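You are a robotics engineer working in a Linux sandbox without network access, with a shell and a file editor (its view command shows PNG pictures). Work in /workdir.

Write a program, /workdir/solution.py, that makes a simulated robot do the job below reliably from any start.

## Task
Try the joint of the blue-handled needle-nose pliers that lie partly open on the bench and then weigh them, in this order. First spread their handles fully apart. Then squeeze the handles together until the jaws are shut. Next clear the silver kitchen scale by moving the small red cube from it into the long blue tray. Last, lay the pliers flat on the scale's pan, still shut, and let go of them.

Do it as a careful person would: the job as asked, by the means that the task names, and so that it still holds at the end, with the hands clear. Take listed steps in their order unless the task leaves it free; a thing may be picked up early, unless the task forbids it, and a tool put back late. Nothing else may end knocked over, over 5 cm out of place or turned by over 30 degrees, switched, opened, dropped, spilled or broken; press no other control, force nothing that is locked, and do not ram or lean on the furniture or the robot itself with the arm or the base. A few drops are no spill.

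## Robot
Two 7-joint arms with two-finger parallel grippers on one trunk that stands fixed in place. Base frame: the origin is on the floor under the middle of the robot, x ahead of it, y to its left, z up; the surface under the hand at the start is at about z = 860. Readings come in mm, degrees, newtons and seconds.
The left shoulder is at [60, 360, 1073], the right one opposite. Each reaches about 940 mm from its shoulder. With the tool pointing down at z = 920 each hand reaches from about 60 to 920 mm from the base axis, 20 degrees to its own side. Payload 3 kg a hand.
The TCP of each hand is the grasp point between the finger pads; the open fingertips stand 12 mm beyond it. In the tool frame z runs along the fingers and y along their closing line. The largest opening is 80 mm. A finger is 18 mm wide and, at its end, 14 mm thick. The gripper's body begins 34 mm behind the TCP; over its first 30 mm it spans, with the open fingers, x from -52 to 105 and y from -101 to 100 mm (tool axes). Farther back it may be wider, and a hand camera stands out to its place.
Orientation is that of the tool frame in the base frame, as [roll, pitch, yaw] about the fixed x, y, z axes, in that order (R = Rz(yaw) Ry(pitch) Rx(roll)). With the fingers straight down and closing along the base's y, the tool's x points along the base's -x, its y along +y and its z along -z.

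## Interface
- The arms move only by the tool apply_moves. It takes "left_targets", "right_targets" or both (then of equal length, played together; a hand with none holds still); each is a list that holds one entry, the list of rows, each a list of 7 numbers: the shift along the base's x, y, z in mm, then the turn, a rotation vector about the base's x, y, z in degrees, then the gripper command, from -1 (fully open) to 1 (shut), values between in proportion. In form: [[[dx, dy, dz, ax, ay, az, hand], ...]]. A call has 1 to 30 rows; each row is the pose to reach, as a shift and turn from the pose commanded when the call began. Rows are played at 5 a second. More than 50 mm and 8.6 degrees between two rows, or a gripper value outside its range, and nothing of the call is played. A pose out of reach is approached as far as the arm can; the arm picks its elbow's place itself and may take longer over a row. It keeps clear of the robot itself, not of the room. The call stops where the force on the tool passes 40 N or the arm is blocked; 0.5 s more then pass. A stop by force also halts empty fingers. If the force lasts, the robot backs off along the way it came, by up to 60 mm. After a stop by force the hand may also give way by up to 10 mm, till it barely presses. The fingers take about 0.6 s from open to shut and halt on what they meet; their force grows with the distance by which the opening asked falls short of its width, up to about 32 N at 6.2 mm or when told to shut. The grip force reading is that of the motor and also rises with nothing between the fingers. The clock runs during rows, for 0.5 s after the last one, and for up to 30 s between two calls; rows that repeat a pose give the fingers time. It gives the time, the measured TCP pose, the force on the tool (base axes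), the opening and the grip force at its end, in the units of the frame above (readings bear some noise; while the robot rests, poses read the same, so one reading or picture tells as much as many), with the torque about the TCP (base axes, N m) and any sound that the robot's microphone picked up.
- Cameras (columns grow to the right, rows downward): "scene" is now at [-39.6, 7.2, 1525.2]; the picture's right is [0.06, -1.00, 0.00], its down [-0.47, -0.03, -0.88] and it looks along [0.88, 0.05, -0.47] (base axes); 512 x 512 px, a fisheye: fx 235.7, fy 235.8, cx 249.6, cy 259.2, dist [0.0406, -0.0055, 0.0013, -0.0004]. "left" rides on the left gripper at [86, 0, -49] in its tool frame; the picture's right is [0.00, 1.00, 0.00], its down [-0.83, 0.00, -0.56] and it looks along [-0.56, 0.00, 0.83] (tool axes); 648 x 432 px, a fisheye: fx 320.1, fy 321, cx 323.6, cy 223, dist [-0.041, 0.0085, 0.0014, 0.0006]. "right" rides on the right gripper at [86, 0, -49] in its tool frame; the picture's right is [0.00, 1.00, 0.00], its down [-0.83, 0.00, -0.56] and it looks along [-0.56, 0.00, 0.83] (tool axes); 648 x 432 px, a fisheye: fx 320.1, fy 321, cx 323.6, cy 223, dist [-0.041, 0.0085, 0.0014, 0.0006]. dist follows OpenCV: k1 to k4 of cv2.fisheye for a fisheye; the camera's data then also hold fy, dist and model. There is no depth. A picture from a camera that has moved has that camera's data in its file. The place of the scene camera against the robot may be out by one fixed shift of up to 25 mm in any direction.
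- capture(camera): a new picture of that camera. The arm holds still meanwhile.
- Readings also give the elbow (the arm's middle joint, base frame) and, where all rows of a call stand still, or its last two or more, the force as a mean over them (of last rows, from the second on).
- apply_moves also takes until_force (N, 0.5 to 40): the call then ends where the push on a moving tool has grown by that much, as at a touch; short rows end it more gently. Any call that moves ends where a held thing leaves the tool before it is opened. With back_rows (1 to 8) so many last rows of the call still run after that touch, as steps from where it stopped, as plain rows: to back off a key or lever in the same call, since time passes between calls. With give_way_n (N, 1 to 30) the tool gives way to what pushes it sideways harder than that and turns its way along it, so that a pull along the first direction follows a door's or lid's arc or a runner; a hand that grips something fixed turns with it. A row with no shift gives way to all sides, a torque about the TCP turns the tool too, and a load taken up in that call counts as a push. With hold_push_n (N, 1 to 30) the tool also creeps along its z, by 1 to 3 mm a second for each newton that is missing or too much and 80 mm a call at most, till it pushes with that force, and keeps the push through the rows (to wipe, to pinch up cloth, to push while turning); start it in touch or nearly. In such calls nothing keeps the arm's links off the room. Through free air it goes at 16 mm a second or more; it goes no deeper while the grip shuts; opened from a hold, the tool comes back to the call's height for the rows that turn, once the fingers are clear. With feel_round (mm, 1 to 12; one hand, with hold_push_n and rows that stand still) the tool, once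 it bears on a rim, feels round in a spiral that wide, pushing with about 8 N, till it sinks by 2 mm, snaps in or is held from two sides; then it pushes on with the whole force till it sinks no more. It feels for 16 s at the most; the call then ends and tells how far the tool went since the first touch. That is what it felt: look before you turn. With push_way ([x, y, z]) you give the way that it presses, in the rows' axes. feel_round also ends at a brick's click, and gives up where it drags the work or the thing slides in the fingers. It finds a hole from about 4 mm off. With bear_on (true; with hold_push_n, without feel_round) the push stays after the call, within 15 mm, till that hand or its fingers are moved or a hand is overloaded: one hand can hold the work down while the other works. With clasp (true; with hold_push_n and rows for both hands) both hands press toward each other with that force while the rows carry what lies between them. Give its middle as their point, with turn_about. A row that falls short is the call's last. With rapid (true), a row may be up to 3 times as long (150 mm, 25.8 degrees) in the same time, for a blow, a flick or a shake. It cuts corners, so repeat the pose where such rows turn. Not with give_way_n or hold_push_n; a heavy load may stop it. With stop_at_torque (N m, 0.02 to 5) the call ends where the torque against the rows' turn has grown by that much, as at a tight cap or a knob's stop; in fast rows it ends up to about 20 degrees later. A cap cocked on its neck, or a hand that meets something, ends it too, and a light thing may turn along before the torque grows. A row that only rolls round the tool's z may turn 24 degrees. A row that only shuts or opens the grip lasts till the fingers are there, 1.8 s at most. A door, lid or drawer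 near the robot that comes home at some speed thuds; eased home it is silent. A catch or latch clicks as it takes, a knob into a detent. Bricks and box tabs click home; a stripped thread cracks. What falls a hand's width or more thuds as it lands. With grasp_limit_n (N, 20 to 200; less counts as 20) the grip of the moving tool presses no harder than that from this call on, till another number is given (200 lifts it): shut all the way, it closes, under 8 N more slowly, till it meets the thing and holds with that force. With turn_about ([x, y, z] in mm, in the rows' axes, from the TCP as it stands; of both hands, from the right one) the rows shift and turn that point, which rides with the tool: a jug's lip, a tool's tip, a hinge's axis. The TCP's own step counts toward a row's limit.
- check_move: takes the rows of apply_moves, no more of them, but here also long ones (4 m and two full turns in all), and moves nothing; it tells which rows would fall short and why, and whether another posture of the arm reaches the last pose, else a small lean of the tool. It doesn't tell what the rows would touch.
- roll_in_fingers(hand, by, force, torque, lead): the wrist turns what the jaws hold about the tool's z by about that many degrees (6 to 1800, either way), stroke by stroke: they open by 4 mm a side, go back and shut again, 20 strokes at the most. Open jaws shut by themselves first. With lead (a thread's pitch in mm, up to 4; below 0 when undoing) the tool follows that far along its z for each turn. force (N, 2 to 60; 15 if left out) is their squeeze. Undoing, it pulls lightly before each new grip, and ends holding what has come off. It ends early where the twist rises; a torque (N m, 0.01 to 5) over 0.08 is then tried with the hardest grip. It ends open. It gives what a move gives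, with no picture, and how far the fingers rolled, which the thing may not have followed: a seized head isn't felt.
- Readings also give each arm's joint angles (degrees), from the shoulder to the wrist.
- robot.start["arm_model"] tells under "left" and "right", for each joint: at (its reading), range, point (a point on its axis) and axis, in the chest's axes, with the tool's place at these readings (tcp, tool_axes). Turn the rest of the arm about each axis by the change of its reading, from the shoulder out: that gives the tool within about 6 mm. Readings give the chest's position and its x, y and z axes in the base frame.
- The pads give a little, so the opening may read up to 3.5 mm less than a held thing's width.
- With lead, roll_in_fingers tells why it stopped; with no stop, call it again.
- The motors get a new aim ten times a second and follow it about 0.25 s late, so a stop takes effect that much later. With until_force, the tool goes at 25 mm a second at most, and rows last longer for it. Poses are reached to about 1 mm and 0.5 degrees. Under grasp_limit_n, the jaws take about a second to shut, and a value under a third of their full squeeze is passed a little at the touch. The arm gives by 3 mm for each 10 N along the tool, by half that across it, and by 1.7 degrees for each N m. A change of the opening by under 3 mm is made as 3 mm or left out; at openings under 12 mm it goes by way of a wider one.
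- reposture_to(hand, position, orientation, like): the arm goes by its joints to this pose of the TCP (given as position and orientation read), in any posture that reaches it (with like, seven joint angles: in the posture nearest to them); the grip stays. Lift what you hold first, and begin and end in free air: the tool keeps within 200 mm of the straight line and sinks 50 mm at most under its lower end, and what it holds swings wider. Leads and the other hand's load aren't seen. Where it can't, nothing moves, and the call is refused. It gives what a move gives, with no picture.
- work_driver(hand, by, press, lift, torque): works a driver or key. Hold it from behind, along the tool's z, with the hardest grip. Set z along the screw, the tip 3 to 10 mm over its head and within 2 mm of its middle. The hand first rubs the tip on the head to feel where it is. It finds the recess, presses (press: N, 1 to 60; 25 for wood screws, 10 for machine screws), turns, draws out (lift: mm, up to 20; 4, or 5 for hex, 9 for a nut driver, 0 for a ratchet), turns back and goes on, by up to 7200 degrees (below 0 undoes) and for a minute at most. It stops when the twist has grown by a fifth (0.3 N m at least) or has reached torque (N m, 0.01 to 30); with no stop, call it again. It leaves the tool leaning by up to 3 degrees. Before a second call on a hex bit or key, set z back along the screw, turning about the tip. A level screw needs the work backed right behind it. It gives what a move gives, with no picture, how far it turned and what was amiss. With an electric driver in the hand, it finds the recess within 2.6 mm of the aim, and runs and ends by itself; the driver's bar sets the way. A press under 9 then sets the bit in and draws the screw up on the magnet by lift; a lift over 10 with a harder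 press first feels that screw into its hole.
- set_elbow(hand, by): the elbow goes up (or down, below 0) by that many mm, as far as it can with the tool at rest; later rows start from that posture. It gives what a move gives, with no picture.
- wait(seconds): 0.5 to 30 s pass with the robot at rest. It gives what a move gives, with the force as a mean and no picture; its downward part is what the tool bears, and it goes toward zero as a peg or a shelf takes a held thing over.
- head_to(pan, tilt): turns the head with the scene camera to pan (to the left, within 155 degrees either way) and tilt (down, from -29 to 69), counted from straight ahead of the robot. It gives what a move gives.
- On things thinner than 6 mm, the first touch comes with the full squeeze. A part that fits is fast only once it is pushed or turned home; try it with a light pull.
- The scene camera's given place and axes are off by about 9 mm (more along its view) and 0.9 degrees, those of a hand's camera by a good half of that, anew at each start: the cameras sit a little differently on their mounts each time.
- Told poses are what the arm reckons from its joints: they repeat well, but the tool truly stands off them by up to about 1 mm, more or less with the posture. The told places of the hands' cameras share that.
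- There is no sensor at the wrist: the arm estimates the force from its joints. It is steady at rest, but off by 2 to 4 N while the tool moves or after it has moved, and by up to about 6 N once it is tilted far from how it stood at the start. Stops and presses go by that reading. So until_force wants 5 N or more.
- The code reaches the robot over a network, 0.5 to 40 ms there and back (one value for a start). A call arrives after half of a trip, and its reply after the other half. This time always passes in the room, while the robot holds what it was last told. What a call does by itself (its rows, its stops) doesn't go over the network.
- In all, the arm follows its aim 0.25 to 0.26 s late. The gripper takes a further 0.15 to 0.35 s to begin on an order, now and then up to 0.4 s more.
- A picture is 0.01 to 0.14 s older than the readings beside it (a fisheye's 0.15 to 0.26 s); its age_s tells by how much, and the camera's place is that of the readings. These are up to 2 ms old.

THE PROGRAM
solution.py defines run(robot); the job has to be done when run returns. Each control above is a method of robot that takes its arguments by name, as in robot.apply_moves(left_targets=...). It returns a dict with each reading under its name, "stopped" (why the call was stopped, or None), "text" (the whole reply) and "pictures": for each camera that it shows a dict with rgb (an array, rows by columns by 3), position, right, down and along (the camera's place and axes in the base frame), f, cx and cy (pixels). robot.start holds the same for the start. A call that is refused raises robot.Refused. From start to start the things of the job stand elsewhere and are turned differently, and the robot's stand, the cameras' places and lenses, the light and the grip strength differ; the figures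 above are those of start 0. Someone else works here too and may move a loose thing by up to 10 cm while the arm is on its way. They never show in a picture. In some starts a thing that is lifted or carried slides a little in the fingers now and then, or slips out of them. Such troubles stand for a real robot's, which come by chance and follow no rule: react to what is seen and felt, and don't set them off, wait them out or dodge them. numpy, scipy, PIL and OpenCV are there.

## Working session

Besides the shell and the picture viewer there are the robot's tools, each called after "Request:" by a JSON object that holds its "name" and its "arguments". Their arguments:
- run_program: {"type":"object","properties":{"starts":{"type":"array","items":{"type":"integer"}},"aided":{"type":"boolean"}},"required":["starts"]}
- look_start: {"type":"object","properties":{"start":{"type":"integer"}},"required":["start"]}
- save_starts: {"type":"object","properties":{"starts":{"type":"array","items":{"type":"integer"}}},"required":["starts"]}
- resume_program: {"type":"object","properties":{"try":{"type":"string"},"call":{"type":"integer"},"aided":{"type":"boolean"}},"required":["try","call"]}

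Start 0 reads:
time: 0.0
left_position: [557.5, 274.2, 1119.3]
left_orientation: [180.0, 0.0, 179.9]
left_contact_force: [0.0, 0.0, 0.0]
left_moment: [0.0, 0.0, 0.0]
left_opening: 79.9
left_grip_force: 0.0
left_joint angles: [5.9, -9.2, 3.6, 121.9, 0.6, 67.4, 9.2]
left_elbow: [90.2, 351.8, 1398.0]
right_position: [621.6, -197.0, 1139.3]
right_orientation: [-180.0, 0.0, 179.9]
right_contact_force: [0.0, 0.0, 0.0]
right_moment: [0.0, 0.0, 0.0]
right_opening: 79.9
right_grip_force: 0.0
right_joint angles: [11.7, 4.2, 4.7, 103.1, -0.4, 72.6, 16.5]
right_elbow: [162.0, -332.0, 1381.9]
chest position: [0.0, -0.1, 1073.2]
chest axes: [[1.0, -0.0004, 0.0], [0.0004, 1.0, 0.0], [0.0, 0.0, 1.0]]
head pan, tilt: [3.3, 27.9]
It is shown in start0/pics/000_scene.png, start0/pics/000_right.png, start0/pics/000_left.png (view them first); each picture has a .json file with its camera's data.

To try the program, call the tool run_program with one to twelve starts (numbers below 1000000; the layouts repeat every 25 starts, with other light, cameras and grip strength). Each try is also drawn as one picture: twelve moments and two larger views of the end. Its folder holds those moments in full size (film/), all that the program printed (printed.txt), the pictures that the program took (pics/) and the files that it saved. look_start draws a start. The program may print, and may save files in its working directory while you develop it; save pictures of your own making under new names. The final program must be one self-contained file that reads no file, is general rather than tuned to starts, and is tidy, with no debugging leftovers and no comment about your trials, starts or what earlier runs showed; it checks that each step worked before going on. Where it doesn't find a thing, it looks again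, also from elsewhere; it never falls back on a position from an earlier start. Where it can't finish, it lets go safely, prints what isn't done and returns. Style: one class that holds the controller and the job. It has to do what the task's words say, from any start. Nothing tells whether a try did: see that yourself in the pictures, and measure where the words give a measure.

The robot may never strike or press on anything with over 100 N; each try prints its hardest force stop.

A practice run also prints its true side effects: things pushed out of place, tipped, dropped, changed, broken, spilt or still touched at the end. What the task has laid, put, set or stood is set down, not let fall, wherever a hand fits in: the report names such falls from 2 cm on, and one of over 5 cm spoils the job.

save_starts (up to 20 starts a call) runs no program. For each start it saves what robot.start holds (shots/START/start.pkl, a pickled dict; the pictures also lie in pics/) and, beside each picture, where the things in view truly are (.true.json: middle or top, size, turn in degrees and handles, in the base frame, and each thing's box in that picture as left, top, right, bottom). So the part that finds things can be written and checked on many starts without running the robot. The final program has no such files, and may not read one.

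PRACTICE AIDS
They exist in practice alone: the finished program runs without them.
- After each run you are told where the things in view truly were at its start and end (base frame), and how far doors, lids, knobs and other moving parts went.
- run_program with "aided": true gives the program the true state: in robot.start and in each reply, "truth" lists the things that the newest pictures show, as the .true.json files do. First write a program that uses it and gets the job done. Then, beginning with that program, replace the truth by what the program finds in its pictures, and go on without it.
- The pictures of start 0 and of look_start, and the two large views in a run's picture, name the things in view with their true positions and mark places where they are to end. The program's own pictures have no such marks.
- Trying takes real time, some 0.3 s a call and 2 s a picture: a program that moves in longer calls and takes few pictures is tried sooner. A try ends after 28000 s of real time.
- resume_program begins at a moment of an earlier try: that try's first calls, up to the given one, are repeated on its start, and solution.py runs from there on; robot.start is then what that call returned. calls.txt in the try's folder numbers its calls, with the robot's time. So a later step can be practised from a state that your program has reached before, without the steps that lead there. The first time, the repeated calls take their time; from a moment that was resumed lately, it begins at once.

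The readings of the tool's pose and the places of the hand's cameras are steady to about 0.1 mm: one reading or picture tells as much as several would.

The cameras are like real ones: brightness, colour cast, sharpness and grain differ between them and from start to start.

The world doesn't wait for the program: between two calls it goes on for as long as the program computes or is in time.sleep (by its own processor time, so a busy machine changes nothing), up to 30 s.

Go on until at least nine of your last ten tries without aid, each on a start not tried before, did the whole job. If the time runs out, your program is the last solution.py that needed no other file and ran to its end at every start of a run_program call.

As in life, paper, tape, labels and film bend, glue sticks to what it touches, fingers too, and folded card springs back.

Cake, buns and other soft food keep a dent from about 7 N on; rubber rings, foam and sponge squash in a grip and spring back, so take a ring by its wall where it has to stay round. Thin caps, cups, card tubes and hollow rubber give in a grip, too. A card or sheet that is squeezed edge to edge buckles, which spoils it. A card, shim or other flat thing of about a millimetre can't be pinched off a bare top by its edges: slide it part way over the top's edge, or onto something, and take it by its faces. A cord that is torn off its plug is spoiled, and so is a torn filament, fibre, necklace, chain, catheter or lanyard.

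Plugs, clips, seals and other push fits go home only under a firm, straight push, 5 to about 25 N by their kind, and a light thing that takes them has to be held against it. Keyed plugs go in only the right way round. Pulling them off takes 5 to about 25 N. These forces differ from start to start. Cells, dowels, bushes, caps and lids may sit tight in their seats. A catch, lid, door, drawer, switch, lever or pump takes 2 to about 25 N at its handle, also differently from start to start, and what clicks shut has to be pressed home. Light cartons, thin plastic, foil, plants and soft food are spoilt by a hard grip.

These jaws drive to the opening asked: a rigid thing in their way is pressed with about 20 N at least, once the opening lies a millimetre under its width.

```bash
cd /workdir; ls -laR . | head -50; cat start0/pics/*.json; nproc; free -g; python3 -c "import cv2, numpy, scipy; print(cv2.__version__, numpy.__version__, scipy.__version__)"; pip list 2>/dev/null
```

```text
.:
total 16
drwxr-xr-x  4 agent agent 4096 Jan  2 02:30 .
drwxr-xr-x 22 root  root  4096 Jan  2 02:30 ..
drwxr-xr-x  2 agent agent 4096 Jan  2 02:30 pics
drwxr-xr-x  3 agent agent 4096 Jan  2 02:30 start0

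./pics:
total 8
drwxr-xr-x 2 agent agent 4096 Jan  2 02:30 .
drwxr-xr-x 4 agent agent 4096 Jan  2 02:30 ..

./start0:
total 12
drwxr-xr-x 3 agent agent 4096 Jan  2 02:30 .
drwxr-xr-x 4 agent agent 4096 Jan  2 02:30 ..
drwxr-xr-x 2 agent agent 4096 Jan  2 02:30 pics

./start0/pics:
total 1208
drwxr-xr-x 2 agent agent   4096 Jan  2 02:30 .
drwxr-xr-x 3 agent agent   4096 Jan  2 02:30 ..
-rw-r--r-- 1 agent agent    266 Jan  1  1970 000_left.json
-rw-r--r-- 1 agent agent 431744 Jan  1  1970 000_left.png
-rw-r--r-- 1 agent agent    269 Jan  1  1970 000_right.json
-rw-r--r-- 1 agent agent 416061 Jan  1  1970 000_right.png
-rw-r--r-- 1 agent agent    271 Jan  1  1970 000_scene.json
-rw-r--r-- 1 agent agent 360501 Jan  1  1970 000_scene.png
{"position": [471.5, 274.6, 1168.9], "right": [0.0018, 1.0, 0.0014], "down": [0.827, -0.0023, 0.5622], "along": [0.5622, 0.0001, -0.827], "f": 320.1, "cx": 323.6, "cy": 223.0, "fy": 321.0, "dist": [-0.041, 0.0085, 0.0014, 0.0006], "model": "fisheye", "age_s": 0.152}{"position": [534.7, -198.0, 1187.2], "right": [0.0006, 1.0, 0.0005], "down": [0.8264, -0.0008, 0.5631], "along": [0.5631, 0.0001, -0.8264], "f": 320.1, "cx": 323.6, "cy": 223.0, "fy": 321.0, "dist": [-0.041, 0.0085, 0.0014, 0.0006], "model": "fisheye", "age_s": 0.208}{"position": [-39.6, 7.2, 1525.2], "right": [0.0574, -0.9984, 0.0], "down": [-0.4675, -0.0269, -0.8836], "along": [0.8821, 0.0507, -0.4683], "f": 235.7, "cx": 249.6, "cy": 259.2, "fy": 235.8, "dist": [0.0406, -0.0055, 0.0013, -0.0004], "model": "fisheye", "age_s": 0.212}2
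               total        used        free      shared  buff/cache   available
Mem:               3           0           3           0           0           3
Swap:              0           0           0
4.12.0 2.3.5 1.16.1
```

View /workdir/start0/pics/000_scene.png

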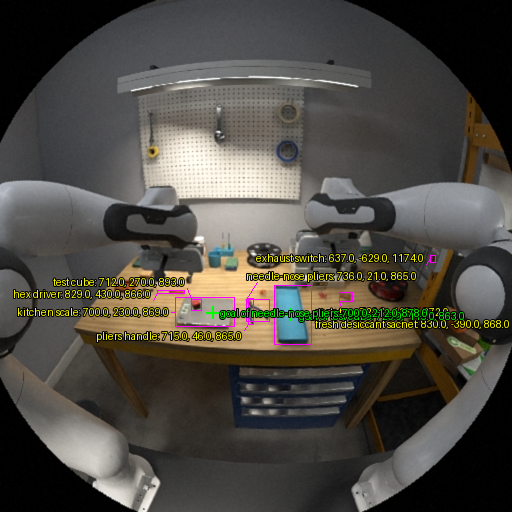

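View /workdir/start0/pics/000_right.png

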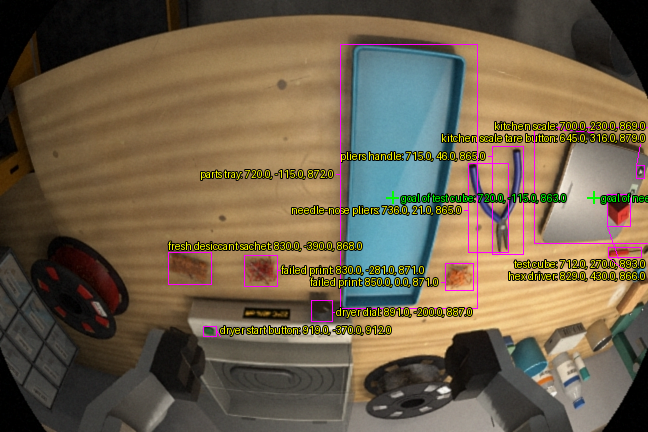

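View /workdir/start0/pics/000_left.png

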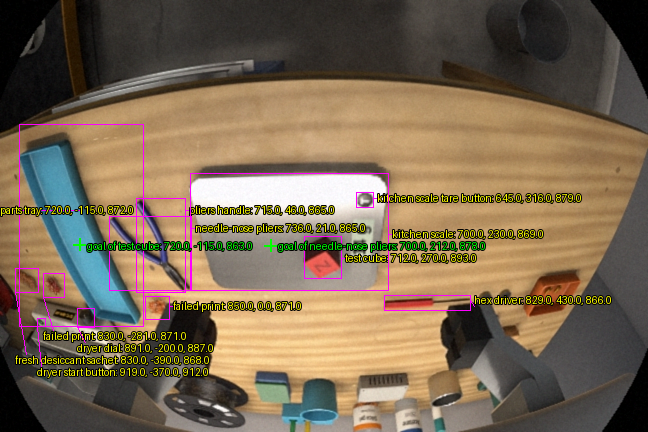

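Request:
{"name": "save_starts", "arguments": {"starts": [0,1,2,3,4,5,6,7,8,9,10,11,12,13,14,15,16,17,18,19]}}

```text
shots/0: start.pkl, pics/000_scene.true.json, pics/000_right.true.json, pics/000_left.true.json
shots/1: start.pkl, pics/000_scene.true.json, pics/000_right.true.json, pics/000_left.true.json
shots/2: start.pkl, pics/000_scene.true.json, pics/000_right.true.json, pics/000_left.true.json
shots/3: start.pkl, pics/000_scene.true.json, pics/000_right.true.json, pics/000_left.true.json
shots/4: start.pkl, pics/000_scene.true.json, pics/000_right.true.json, pics/000_left.true.json
shots/5: start.pkl, pics/000_scene.true.json, pics/000_right.true.json, pics/000_left.true.json
shots/6: start.pkl, pics/000_scene.true.json, pics/000_right.true.json, pics/000_left.true.json
shots/7: start.pkl, pics/000_scene.true.json, pics/000_right.true.json, pics/000_left.true.json
shots/8: start.pkl, pics/000_scene.true.json, pics/000_right.true.json, pics/000_left.true.json
shots/9: start.pkl, pics/000_scene.true.json, pics/000_right.true.json, pics/000_left.true.json
shots/10: start.pkl, pics/000_scene.true.json, pics/000_right.true.json, pics/000_left.true.json
shots/11: start.pkl, pics/000_scene.true.json, pics/000_right.true.json, pics/000_left.true.json
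shots/12: start.pkl, pics/000_scene.true.json, pics/000_right.true.json, pics/000_left.true.json
shots/13: start.pkl, pics/000_scene.true.json, pics/000_right.true.json, pics/000_left.true.json
shots/14: start.pkl, pics/000_scene.true.json, pics/000_right.true.json, pics/000_left.true.json
shots/15: start.pkl, pics/000_scene.true.json, pics/000_right.true.json, pics/000_left.true.json
shots/16: start.pkl, pics/000_scene.true.json, pics/000_right.true.json, pics/000_left.true.json
shots/17: start.pkl, pics/000_scene.true.json, pics/000_right.true.json, pics/000_left.true.json
shots/18: start.pkl, pics/000_scene.true.json, pics/000_right.true.json, pics/000_left.true.json
shots/19: start.pkl, pics/000_scene.true.json, pics/000_right.true.json, pics/000_left.true.json
```

```bash
cd /workdir; ls shots/0 shots/0/pics; cat shots/0/pics/000_right.true.json; echo; cat shots/0/pics/000_scene.true.json; echo; python3 -c "
import pickle
d=pickle.load(open('shots/0/start.pkl','rb'))
for k,v in d.items():
    if k=='pictures':
        for c,p in v.items(): print(c,{a:(b if a!='rgb' else b.shape) for a,b in p.items()})
    else: print(k,':',v)
"
```

```text
shots/0:
pics
start.pkl

shots/0/pics:
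000_left.json
000_left.png
000_left.true.json
000_right.json
000_right.png
000_right.true.json
000_scene.json
000_scene.png
000_scene.true.json
{"time_s": 0.0, "things": [{"name": "pliers handle", "centre": [715.0, 46.0, 865.0], "moves": "turns", "axis": [0.0, 0.0, -1.0], "pivot": [760.0, 46.0, 865.0], "now": 11.6, "shut_open": [0.0, 30.0], "box": [492, 146, 523, 254]}, {"name": "test cube", "centre": [712.0, 270.0, 893.0], "size": [30.0, 30.0, 30.0], "yaw": 34.0, "tilt": 0, "foot_top_z": [878.0, 908.0], "box": [607, 194, 630, 226]}, {"name": "parts tray", "top": [720.0, -115.0, 863.0], "size": [330.0, 100.0], "yaw": 180.0}, {"name": "needle-nose pliers", "centre": [736.0, 21.0, 865.0], "size": [162.0, 38.0, 15.0], "yaw": -152.0, "tilt": 0, "foot_top_z": [858.0, 873.0], "box": [468, 163, 508, 252]}, {"name": "kitchen scale pan", "top": [700.0, 212.0, 878.0], "size": [146.0, 140.0], "yaw": 180.0}, {"name": "kitchen scale tare button", "centre": [645.0, 316.0, 879.0], "handles": [[645.0, 316.0, 881.0]], "moves": "slides", "axis": [0.0, 0.0, -1.0], "now": -0.0, "shut_open": [0.0, 2.0], "box": [636, 165, 644, 178]}, {"name": "kitchen scale", "centre": [700.0, 230.0, 869.0], "size": [170.0, 220.0, 18.0], "yaw": 180.0, "tilt": 0, "foot_top_z": [860.0, 878.0], "box": [534, 127, 652, 243]}, {"name": "parts tray", "centre": [720.0, -115.0, 872.0], "size": [340.0, 110.0, 25.0], "yaw": 180.0, "tilt": 0, "foot_top_z": [860.0, 885.0], "box": [340, 44, 477, 308]}, {"name": "failed print", "centre": [830.0, -281.0, 871.0], "size": [43.0, 43.0, 24.0], "yaw": 180.0, "tilt": 0, "foot_top_z": [859.0, 883.0], "box": [244, 255, 277, 286]}, {"name": "dryer dial", "centre": [891.0, -200.0, 887.0], "handles": [[889.0, -200.0, 887.0]], "moves": "turns", "axis": [1.0, 0.0, 0.0], "pivot": [899.0,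 -200.0, 887.0], "now": -50.0, "shut_open": [-50.0, 50.0], "box": [311, 300, 332, 321]}, {"name": "hex driver", "centre": [829.0, 430.0, 866.0], "size": [12.0, 12.0, 140.0], "yaw": 180.0, "tilt": 90, "foot_top_z": [858.0, 874.0], "box": [608, 247, 641, 257]}, {"name": "fresh desiccant sachet", "centre": [830.0, -390.0, 868.0], "corners": [[835.0, -422.0, 868.0], [854.0, -369.0, 868.0], [825.0, -358.0, 868.0], [805.0, -412.0, 868.0]], "top_z": 876.0, "box": [168, 252, 211, 284]}, {"name": "failed print", "centre": [850.0, 0.0, 871.0], "size": [43.0, 42.0, 23.0], "yaw": 180.0, "tilt": 0, "foot_top_z": [859.0, 882.0], "box": [445, 263, 473, 290]}, {"name": "dryer start button", "centre": [919.0, -370.0, 912.0], "handles": [[919.0, -370.0, 915.0]], "moves": "slides", "axis": [0.0, 0.0, -1.0], "now": -0.0, "shut_open": [0.0, 3.0], "box": [203, 326, 216, 336]}, {"name": "exhaust switch", "centre": [637.0, -629.0, 1174.0], "handles": [[637.0, -625.0, 1173.0]], "moves": "turns", "axis": [1.0, 0.0, 0.0], "pivot": [637.0, -632.0, 1175.0], "now": -12.0, "shut_open": [-12.0, 12.0]}]}
{"time_s": 0.0, "things": [{"name": "pliers handle", "centre": [715.0, 46.0, 865.0], "moves": "turns", "axis": [0.0, 0.0, -1.0], "pivot": [760.0, 46.0, 865.0], "now": 11.6, "shut_open": [0.0, 30.0], "box": [248, 298, 253, 324]}, {"name": "test cube", "centre": [712.0, 270.0, 893.0], "size": [30.0, 30.0, 30.0], "yaw": 34.0, "tilt": 0, "foot_top_z": [878.0, 908.0], "box": [191, 299, 201, 310]}, {"name": "parts tray", "top": [720.0, -115.0, 863.0], "size": [330.0, 100.0], "yaw": 180.0}, {"name": "needle-nose pliers", "centre": [736.0, 21.0, 865.0], "size": [162.0, 38.0, 15.0], "yaw": -152.0, "tilt": 0, "foot_top_z": [858.0, 873.0], "box": [246, 299, 269, 321]}, {"name": "kitchen scale pan", "top": [700.0,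 212.0, 878.0], "size": [146.0, 140.0], "yaw": 180.0}, {"name": "kitchen scale tare button", "centre": [645.0, 316.0, 879.0], "handles": [[645.0, 316.0, 881.0]], "moves": "slides", "axis": [0.0, 0.0, -1.0], "now": -0.0, "shut_open": [0.0, 2.0]}, {"name": "kitchen scale", "centre": [700.0, 230.0, 869.0], "size": [170.0, 220.0, 18.0], "yaw": 180.0, "tilt": 0, "foot_top_z": [860.0, 878.0], "box": [175, 297, 234, 326]}, {"name": "parts tray", "centre": [720.0, -115.0, 872.0], "size": [340.0, 110.0, 25.0], "yaw": 180.0, "tilt": 0, "foot_top_z": [860.0, 885.0], "box": [274, 285, 311, 344]}, {"name": "failed print", "centre": [830.0, -281.0, 871.0], "size": [43.0, 43.0, 24.0], "yaw": 180.0, "tilt": 0, "foot_top_z": [859.0, 883.0]}, {"name": "dryer dial", "centre": [891.0, -200.0, 887.0], "handles": [[889.0, -200.0, 887.0]], "moves": "turns", "axis": [1.0, 0.0, 0.0], "pivot": [899.0, -200.0, 887.0], "now": -50.0, "shut_open": [-50.0, 50.0]}, {"name": "hex driver", "centre": [829.0, 430.0, 866.0], "size": [12.0, 12.0, 140.0], "yaw": 180.0, "tilt": 90, "foot_top_z": [858.0, 874.0], "box": [157, 290, 184, 293]}, {"name": "fresh desiccant sachet", "centre": [830.0, -390.0, 868.0], "corners": [[835.0, -422.0, 868.0], [854.0, -369.0, 868.0], [825.0, -358.0, 868.0], [805.0, -412.0, 868.0]], "top_z": 876.0, "box": [339, 292, 352, 301]}, {"name": "failed print", "centre": [850.0, 0.0, 871.0], "size": [43.0, 42.0, 23.0], "yaw": 180.0, "tilt": 0, "foot_top_z": [859.0, 882.0]}, {"name": "dryer start button", "centre": [919.0, -370.0, 912.0], "handles": [[919.0, -370.0, 915.0]], "moves": "slides", "axis": [0.0, 0.0, -1.0], "now": -0.0, "shut_open": [0.0, 3.0]}, {"name": "exhaust switch", "centre": [637.0, -629.0, 1174.0], "handles": [[637.0, -625.0, 1173.0]], "moves": "turns", "axis": [1.0,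 0.0, 0.0], "pivot": [637.0, -632.0, 1175.0], "now": -12.0, "shut_open": [-12.0, 12.0], "box": [430, 255, 435, 262]}]}
stopped : None
text : time: 0.0
left_position: [557.5, 274.2, 1119.3]
left_orientation: [180.0, 0.0, 179.9]
left_contact_force: [0.0, 0.0, 0.0]
left_moment: [0.0, 0.0, 0.0]
left_opening: 79.9
left_grip_force: 0.0
left_joint angles: [5.9, -9.2, 3.6, 121.9, 0.6, 67.4, 9.2]
left_elbow: [90.2, 351.8, 1398.0]
right_position: [621.6, -197.0, 1139.3]
right_orientation: [-180.0, 0.0, 179.9]
right_contact_force: [0.0, 0.0, 0.0]
right_moment: [0.0, 0.0, 0.0]
right_opening: 79.9
right_grip_force: 0.0
right_joint angles: [11.7, 4.2, 4.7, 103.1, -0.4, 72.6, 16.5]
right_elbow: [162.0, -332.0, 1381.9]
chest position: [0.0, -0.1, 1073.2]
chest axes: [[1.0, -0.0004, 0.0], [0.0004, 1.0, 0.0], [0.0, 0.0, 1.0]]
head pan, tilt: [3.3, 27.9]
time : 0.0
left_position : [557.5, 274.2, 1119.3]
left_orientation : [180.0, 0.0, 179.9]
left_contact_force : [0.0, 0.0, 0.0]
left_moment : [0.0, 0.0, 0.0]
left_opening : 79.9
left_grip_force : 0.0
left_joint angles : [5.9, -9.2, 3.6, 121.9, 0.6, 67.4, 9.2]
left_elbow : [90.2, 351.8, 1398.0]
right_position : [621.6, -197.0, 1139.3]
right_orientation : [-180.0, 0.0, 179.9]
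right_contact_force : [0.0, 0.0, 0.0]
right_moment : [0.0, 0.0, 0.0]
right_opening : 79.9
right_grip_force : 0.0
right_joint angles : [11.7, 4.2, 4.7, 103.1, -0.4, 72.6, 16.5]
right_elbow : [162.0, -332.0, 1381.9]
chest position : [0.0, -0.1, 1073.2]
chest axes : [[1.0, -0.0004, 0.0], [0.0004, 1.0, 0.0], [0.0, 0.0, 1.0]]
head pan, tilt : [3.3, 27.9]
scene {'position': array([ -39.6,    7.2, 1525.2]), 'right': array([ 0.0574, -0.9984,  0.    ]), 'down': array([-0.4675, -0.0269, -0.8836]), 'along': array([ 0.8821,  0.0507, -0.4683]), 'f': 235.7, 'cx': 249.6, 'cy': 259.2, 'fy': 235.8, 'dist': array([ 0.0406, -0.0055,  0.0013, -0.0004]), 'model': 'fisheye', 'age_s': 0.212, 'rgb': (512, 512, 3)}
right {'position': array([ 534.7, -198. , 1187.2]), 'right': array([6.e-04, 1.e+00, 5.e-04]), 'down': array([ 8.264e-01, -8.000e-04,  5.631e-01]), 'along': array([ 5.631e-01,  1.000e-04, -8.264e-01]), 'f': 320.1, 'cx': 323.6, 'cy': 223.0, 'fy': 321.0, 'dist': array([-0.041 ,  0.0085,  0.0014,  0.0006]), 'model': 'fisheye', 'age_s': 0.208, 'rgb': (432, 648, 3)}
left {'position': array([ 471.5,  274.6, 1168.9]), 'right': array([0.0018, 1.    , 0.0014]), 'down': array([ 0.827 , -0.0023,  0.5622]), 'along': array([ 5.622e-01,  1.000e-04, -8.270e-01]), 'f': 320.1, 'cx': 323.6, 'cy': 223.0, 'fy': 321.0, 'dist': array([-0.041 ,  0.0085,  0.0014,  0.0006]), 'model': 'fisheye', 'age_s': 0.152, 'rgb': (432, 648, 3)}
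arm_model : {'left': {'at': [5.92, -9.25, 3.64, 121.9, 0.62, 67.35, 9.19], 'range': [[-164.0, 164.0], [-99.0, 99.0], [-164.0, 164.0], [6.0, 174.0], [-164.0, 164.0], [-33.0, 179.0], [-209.0, 119.0]], 'point': [[60.0, 360.0, 0.0], [60.0, 360.0, 0.0], [9.5, 365.2, 311.9], [89.8, 351.6, 325.1], [470.7, 288.6, 253.2], [470.7, 288.6, 253.2], [557.5, 274.4, 146.2]], 'axis': [[0.0, 0.0, -1.0], [0.1031, 0.9947, 0.0], [0.1598, -0.0166, -0.987], [0.1652, 0.9862, 0.0102], [-0.9107, 0.1486, 0.3855], [0.1611, 0.9869, 0.0002], [0.0005, -0.0002, 1.0]], 'slides': [False, False, False, False, False, False, False], 'tcp': [557.5, 274.4, 46.2], 'tool_axes': [[-1.0, 0.0014, 0.0005], [0.0014, 1.0, 0.0002], [-0.0005, 0.0002, -1.0]]}, 'right': {'at': [11.69, 4.25, 4.68, 103.13, -0.39, 72.63, 16.5], 'range': [[-164.0, 164.0], [-99.0, 99.0], [-164.0, 164.0], [6.0, 174.0], [-164.0, 164.0], [-33.0, 179.0], [-209.0, 119.0]], 'point': [[60.0, -360.0, 0.0], [60.0, -360.0, 0.0], [82.9, -355.3, 315.1], [161.9, -332.1, 309.0], [537.1, -221.7, 273.2], [537.1, -221.7, 273.2], [621.5, -196.8, 166.2]], 'axis': [[0.0, 0.0, 1.0], [-0.2026, 0.9793, 0.0], [0.0725, 0.015, 0.9973], [-0.2815, 0.9595, 0.006], [0.9153, 0.2704, -0.2984], [-0.2835, 0.959, -0.0004], [0.0003, -0.0004, -1.0]], 'slides': [False, False, False, False, False, False, False], 'tcp': [621.6, -196.9, 66.2], 'tool_axes': [[-1.0, 0.0006, -0.0003], [0.0006, 1.0, -0.0004], [0.0003, -0.0004, -1.0]]}}
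```

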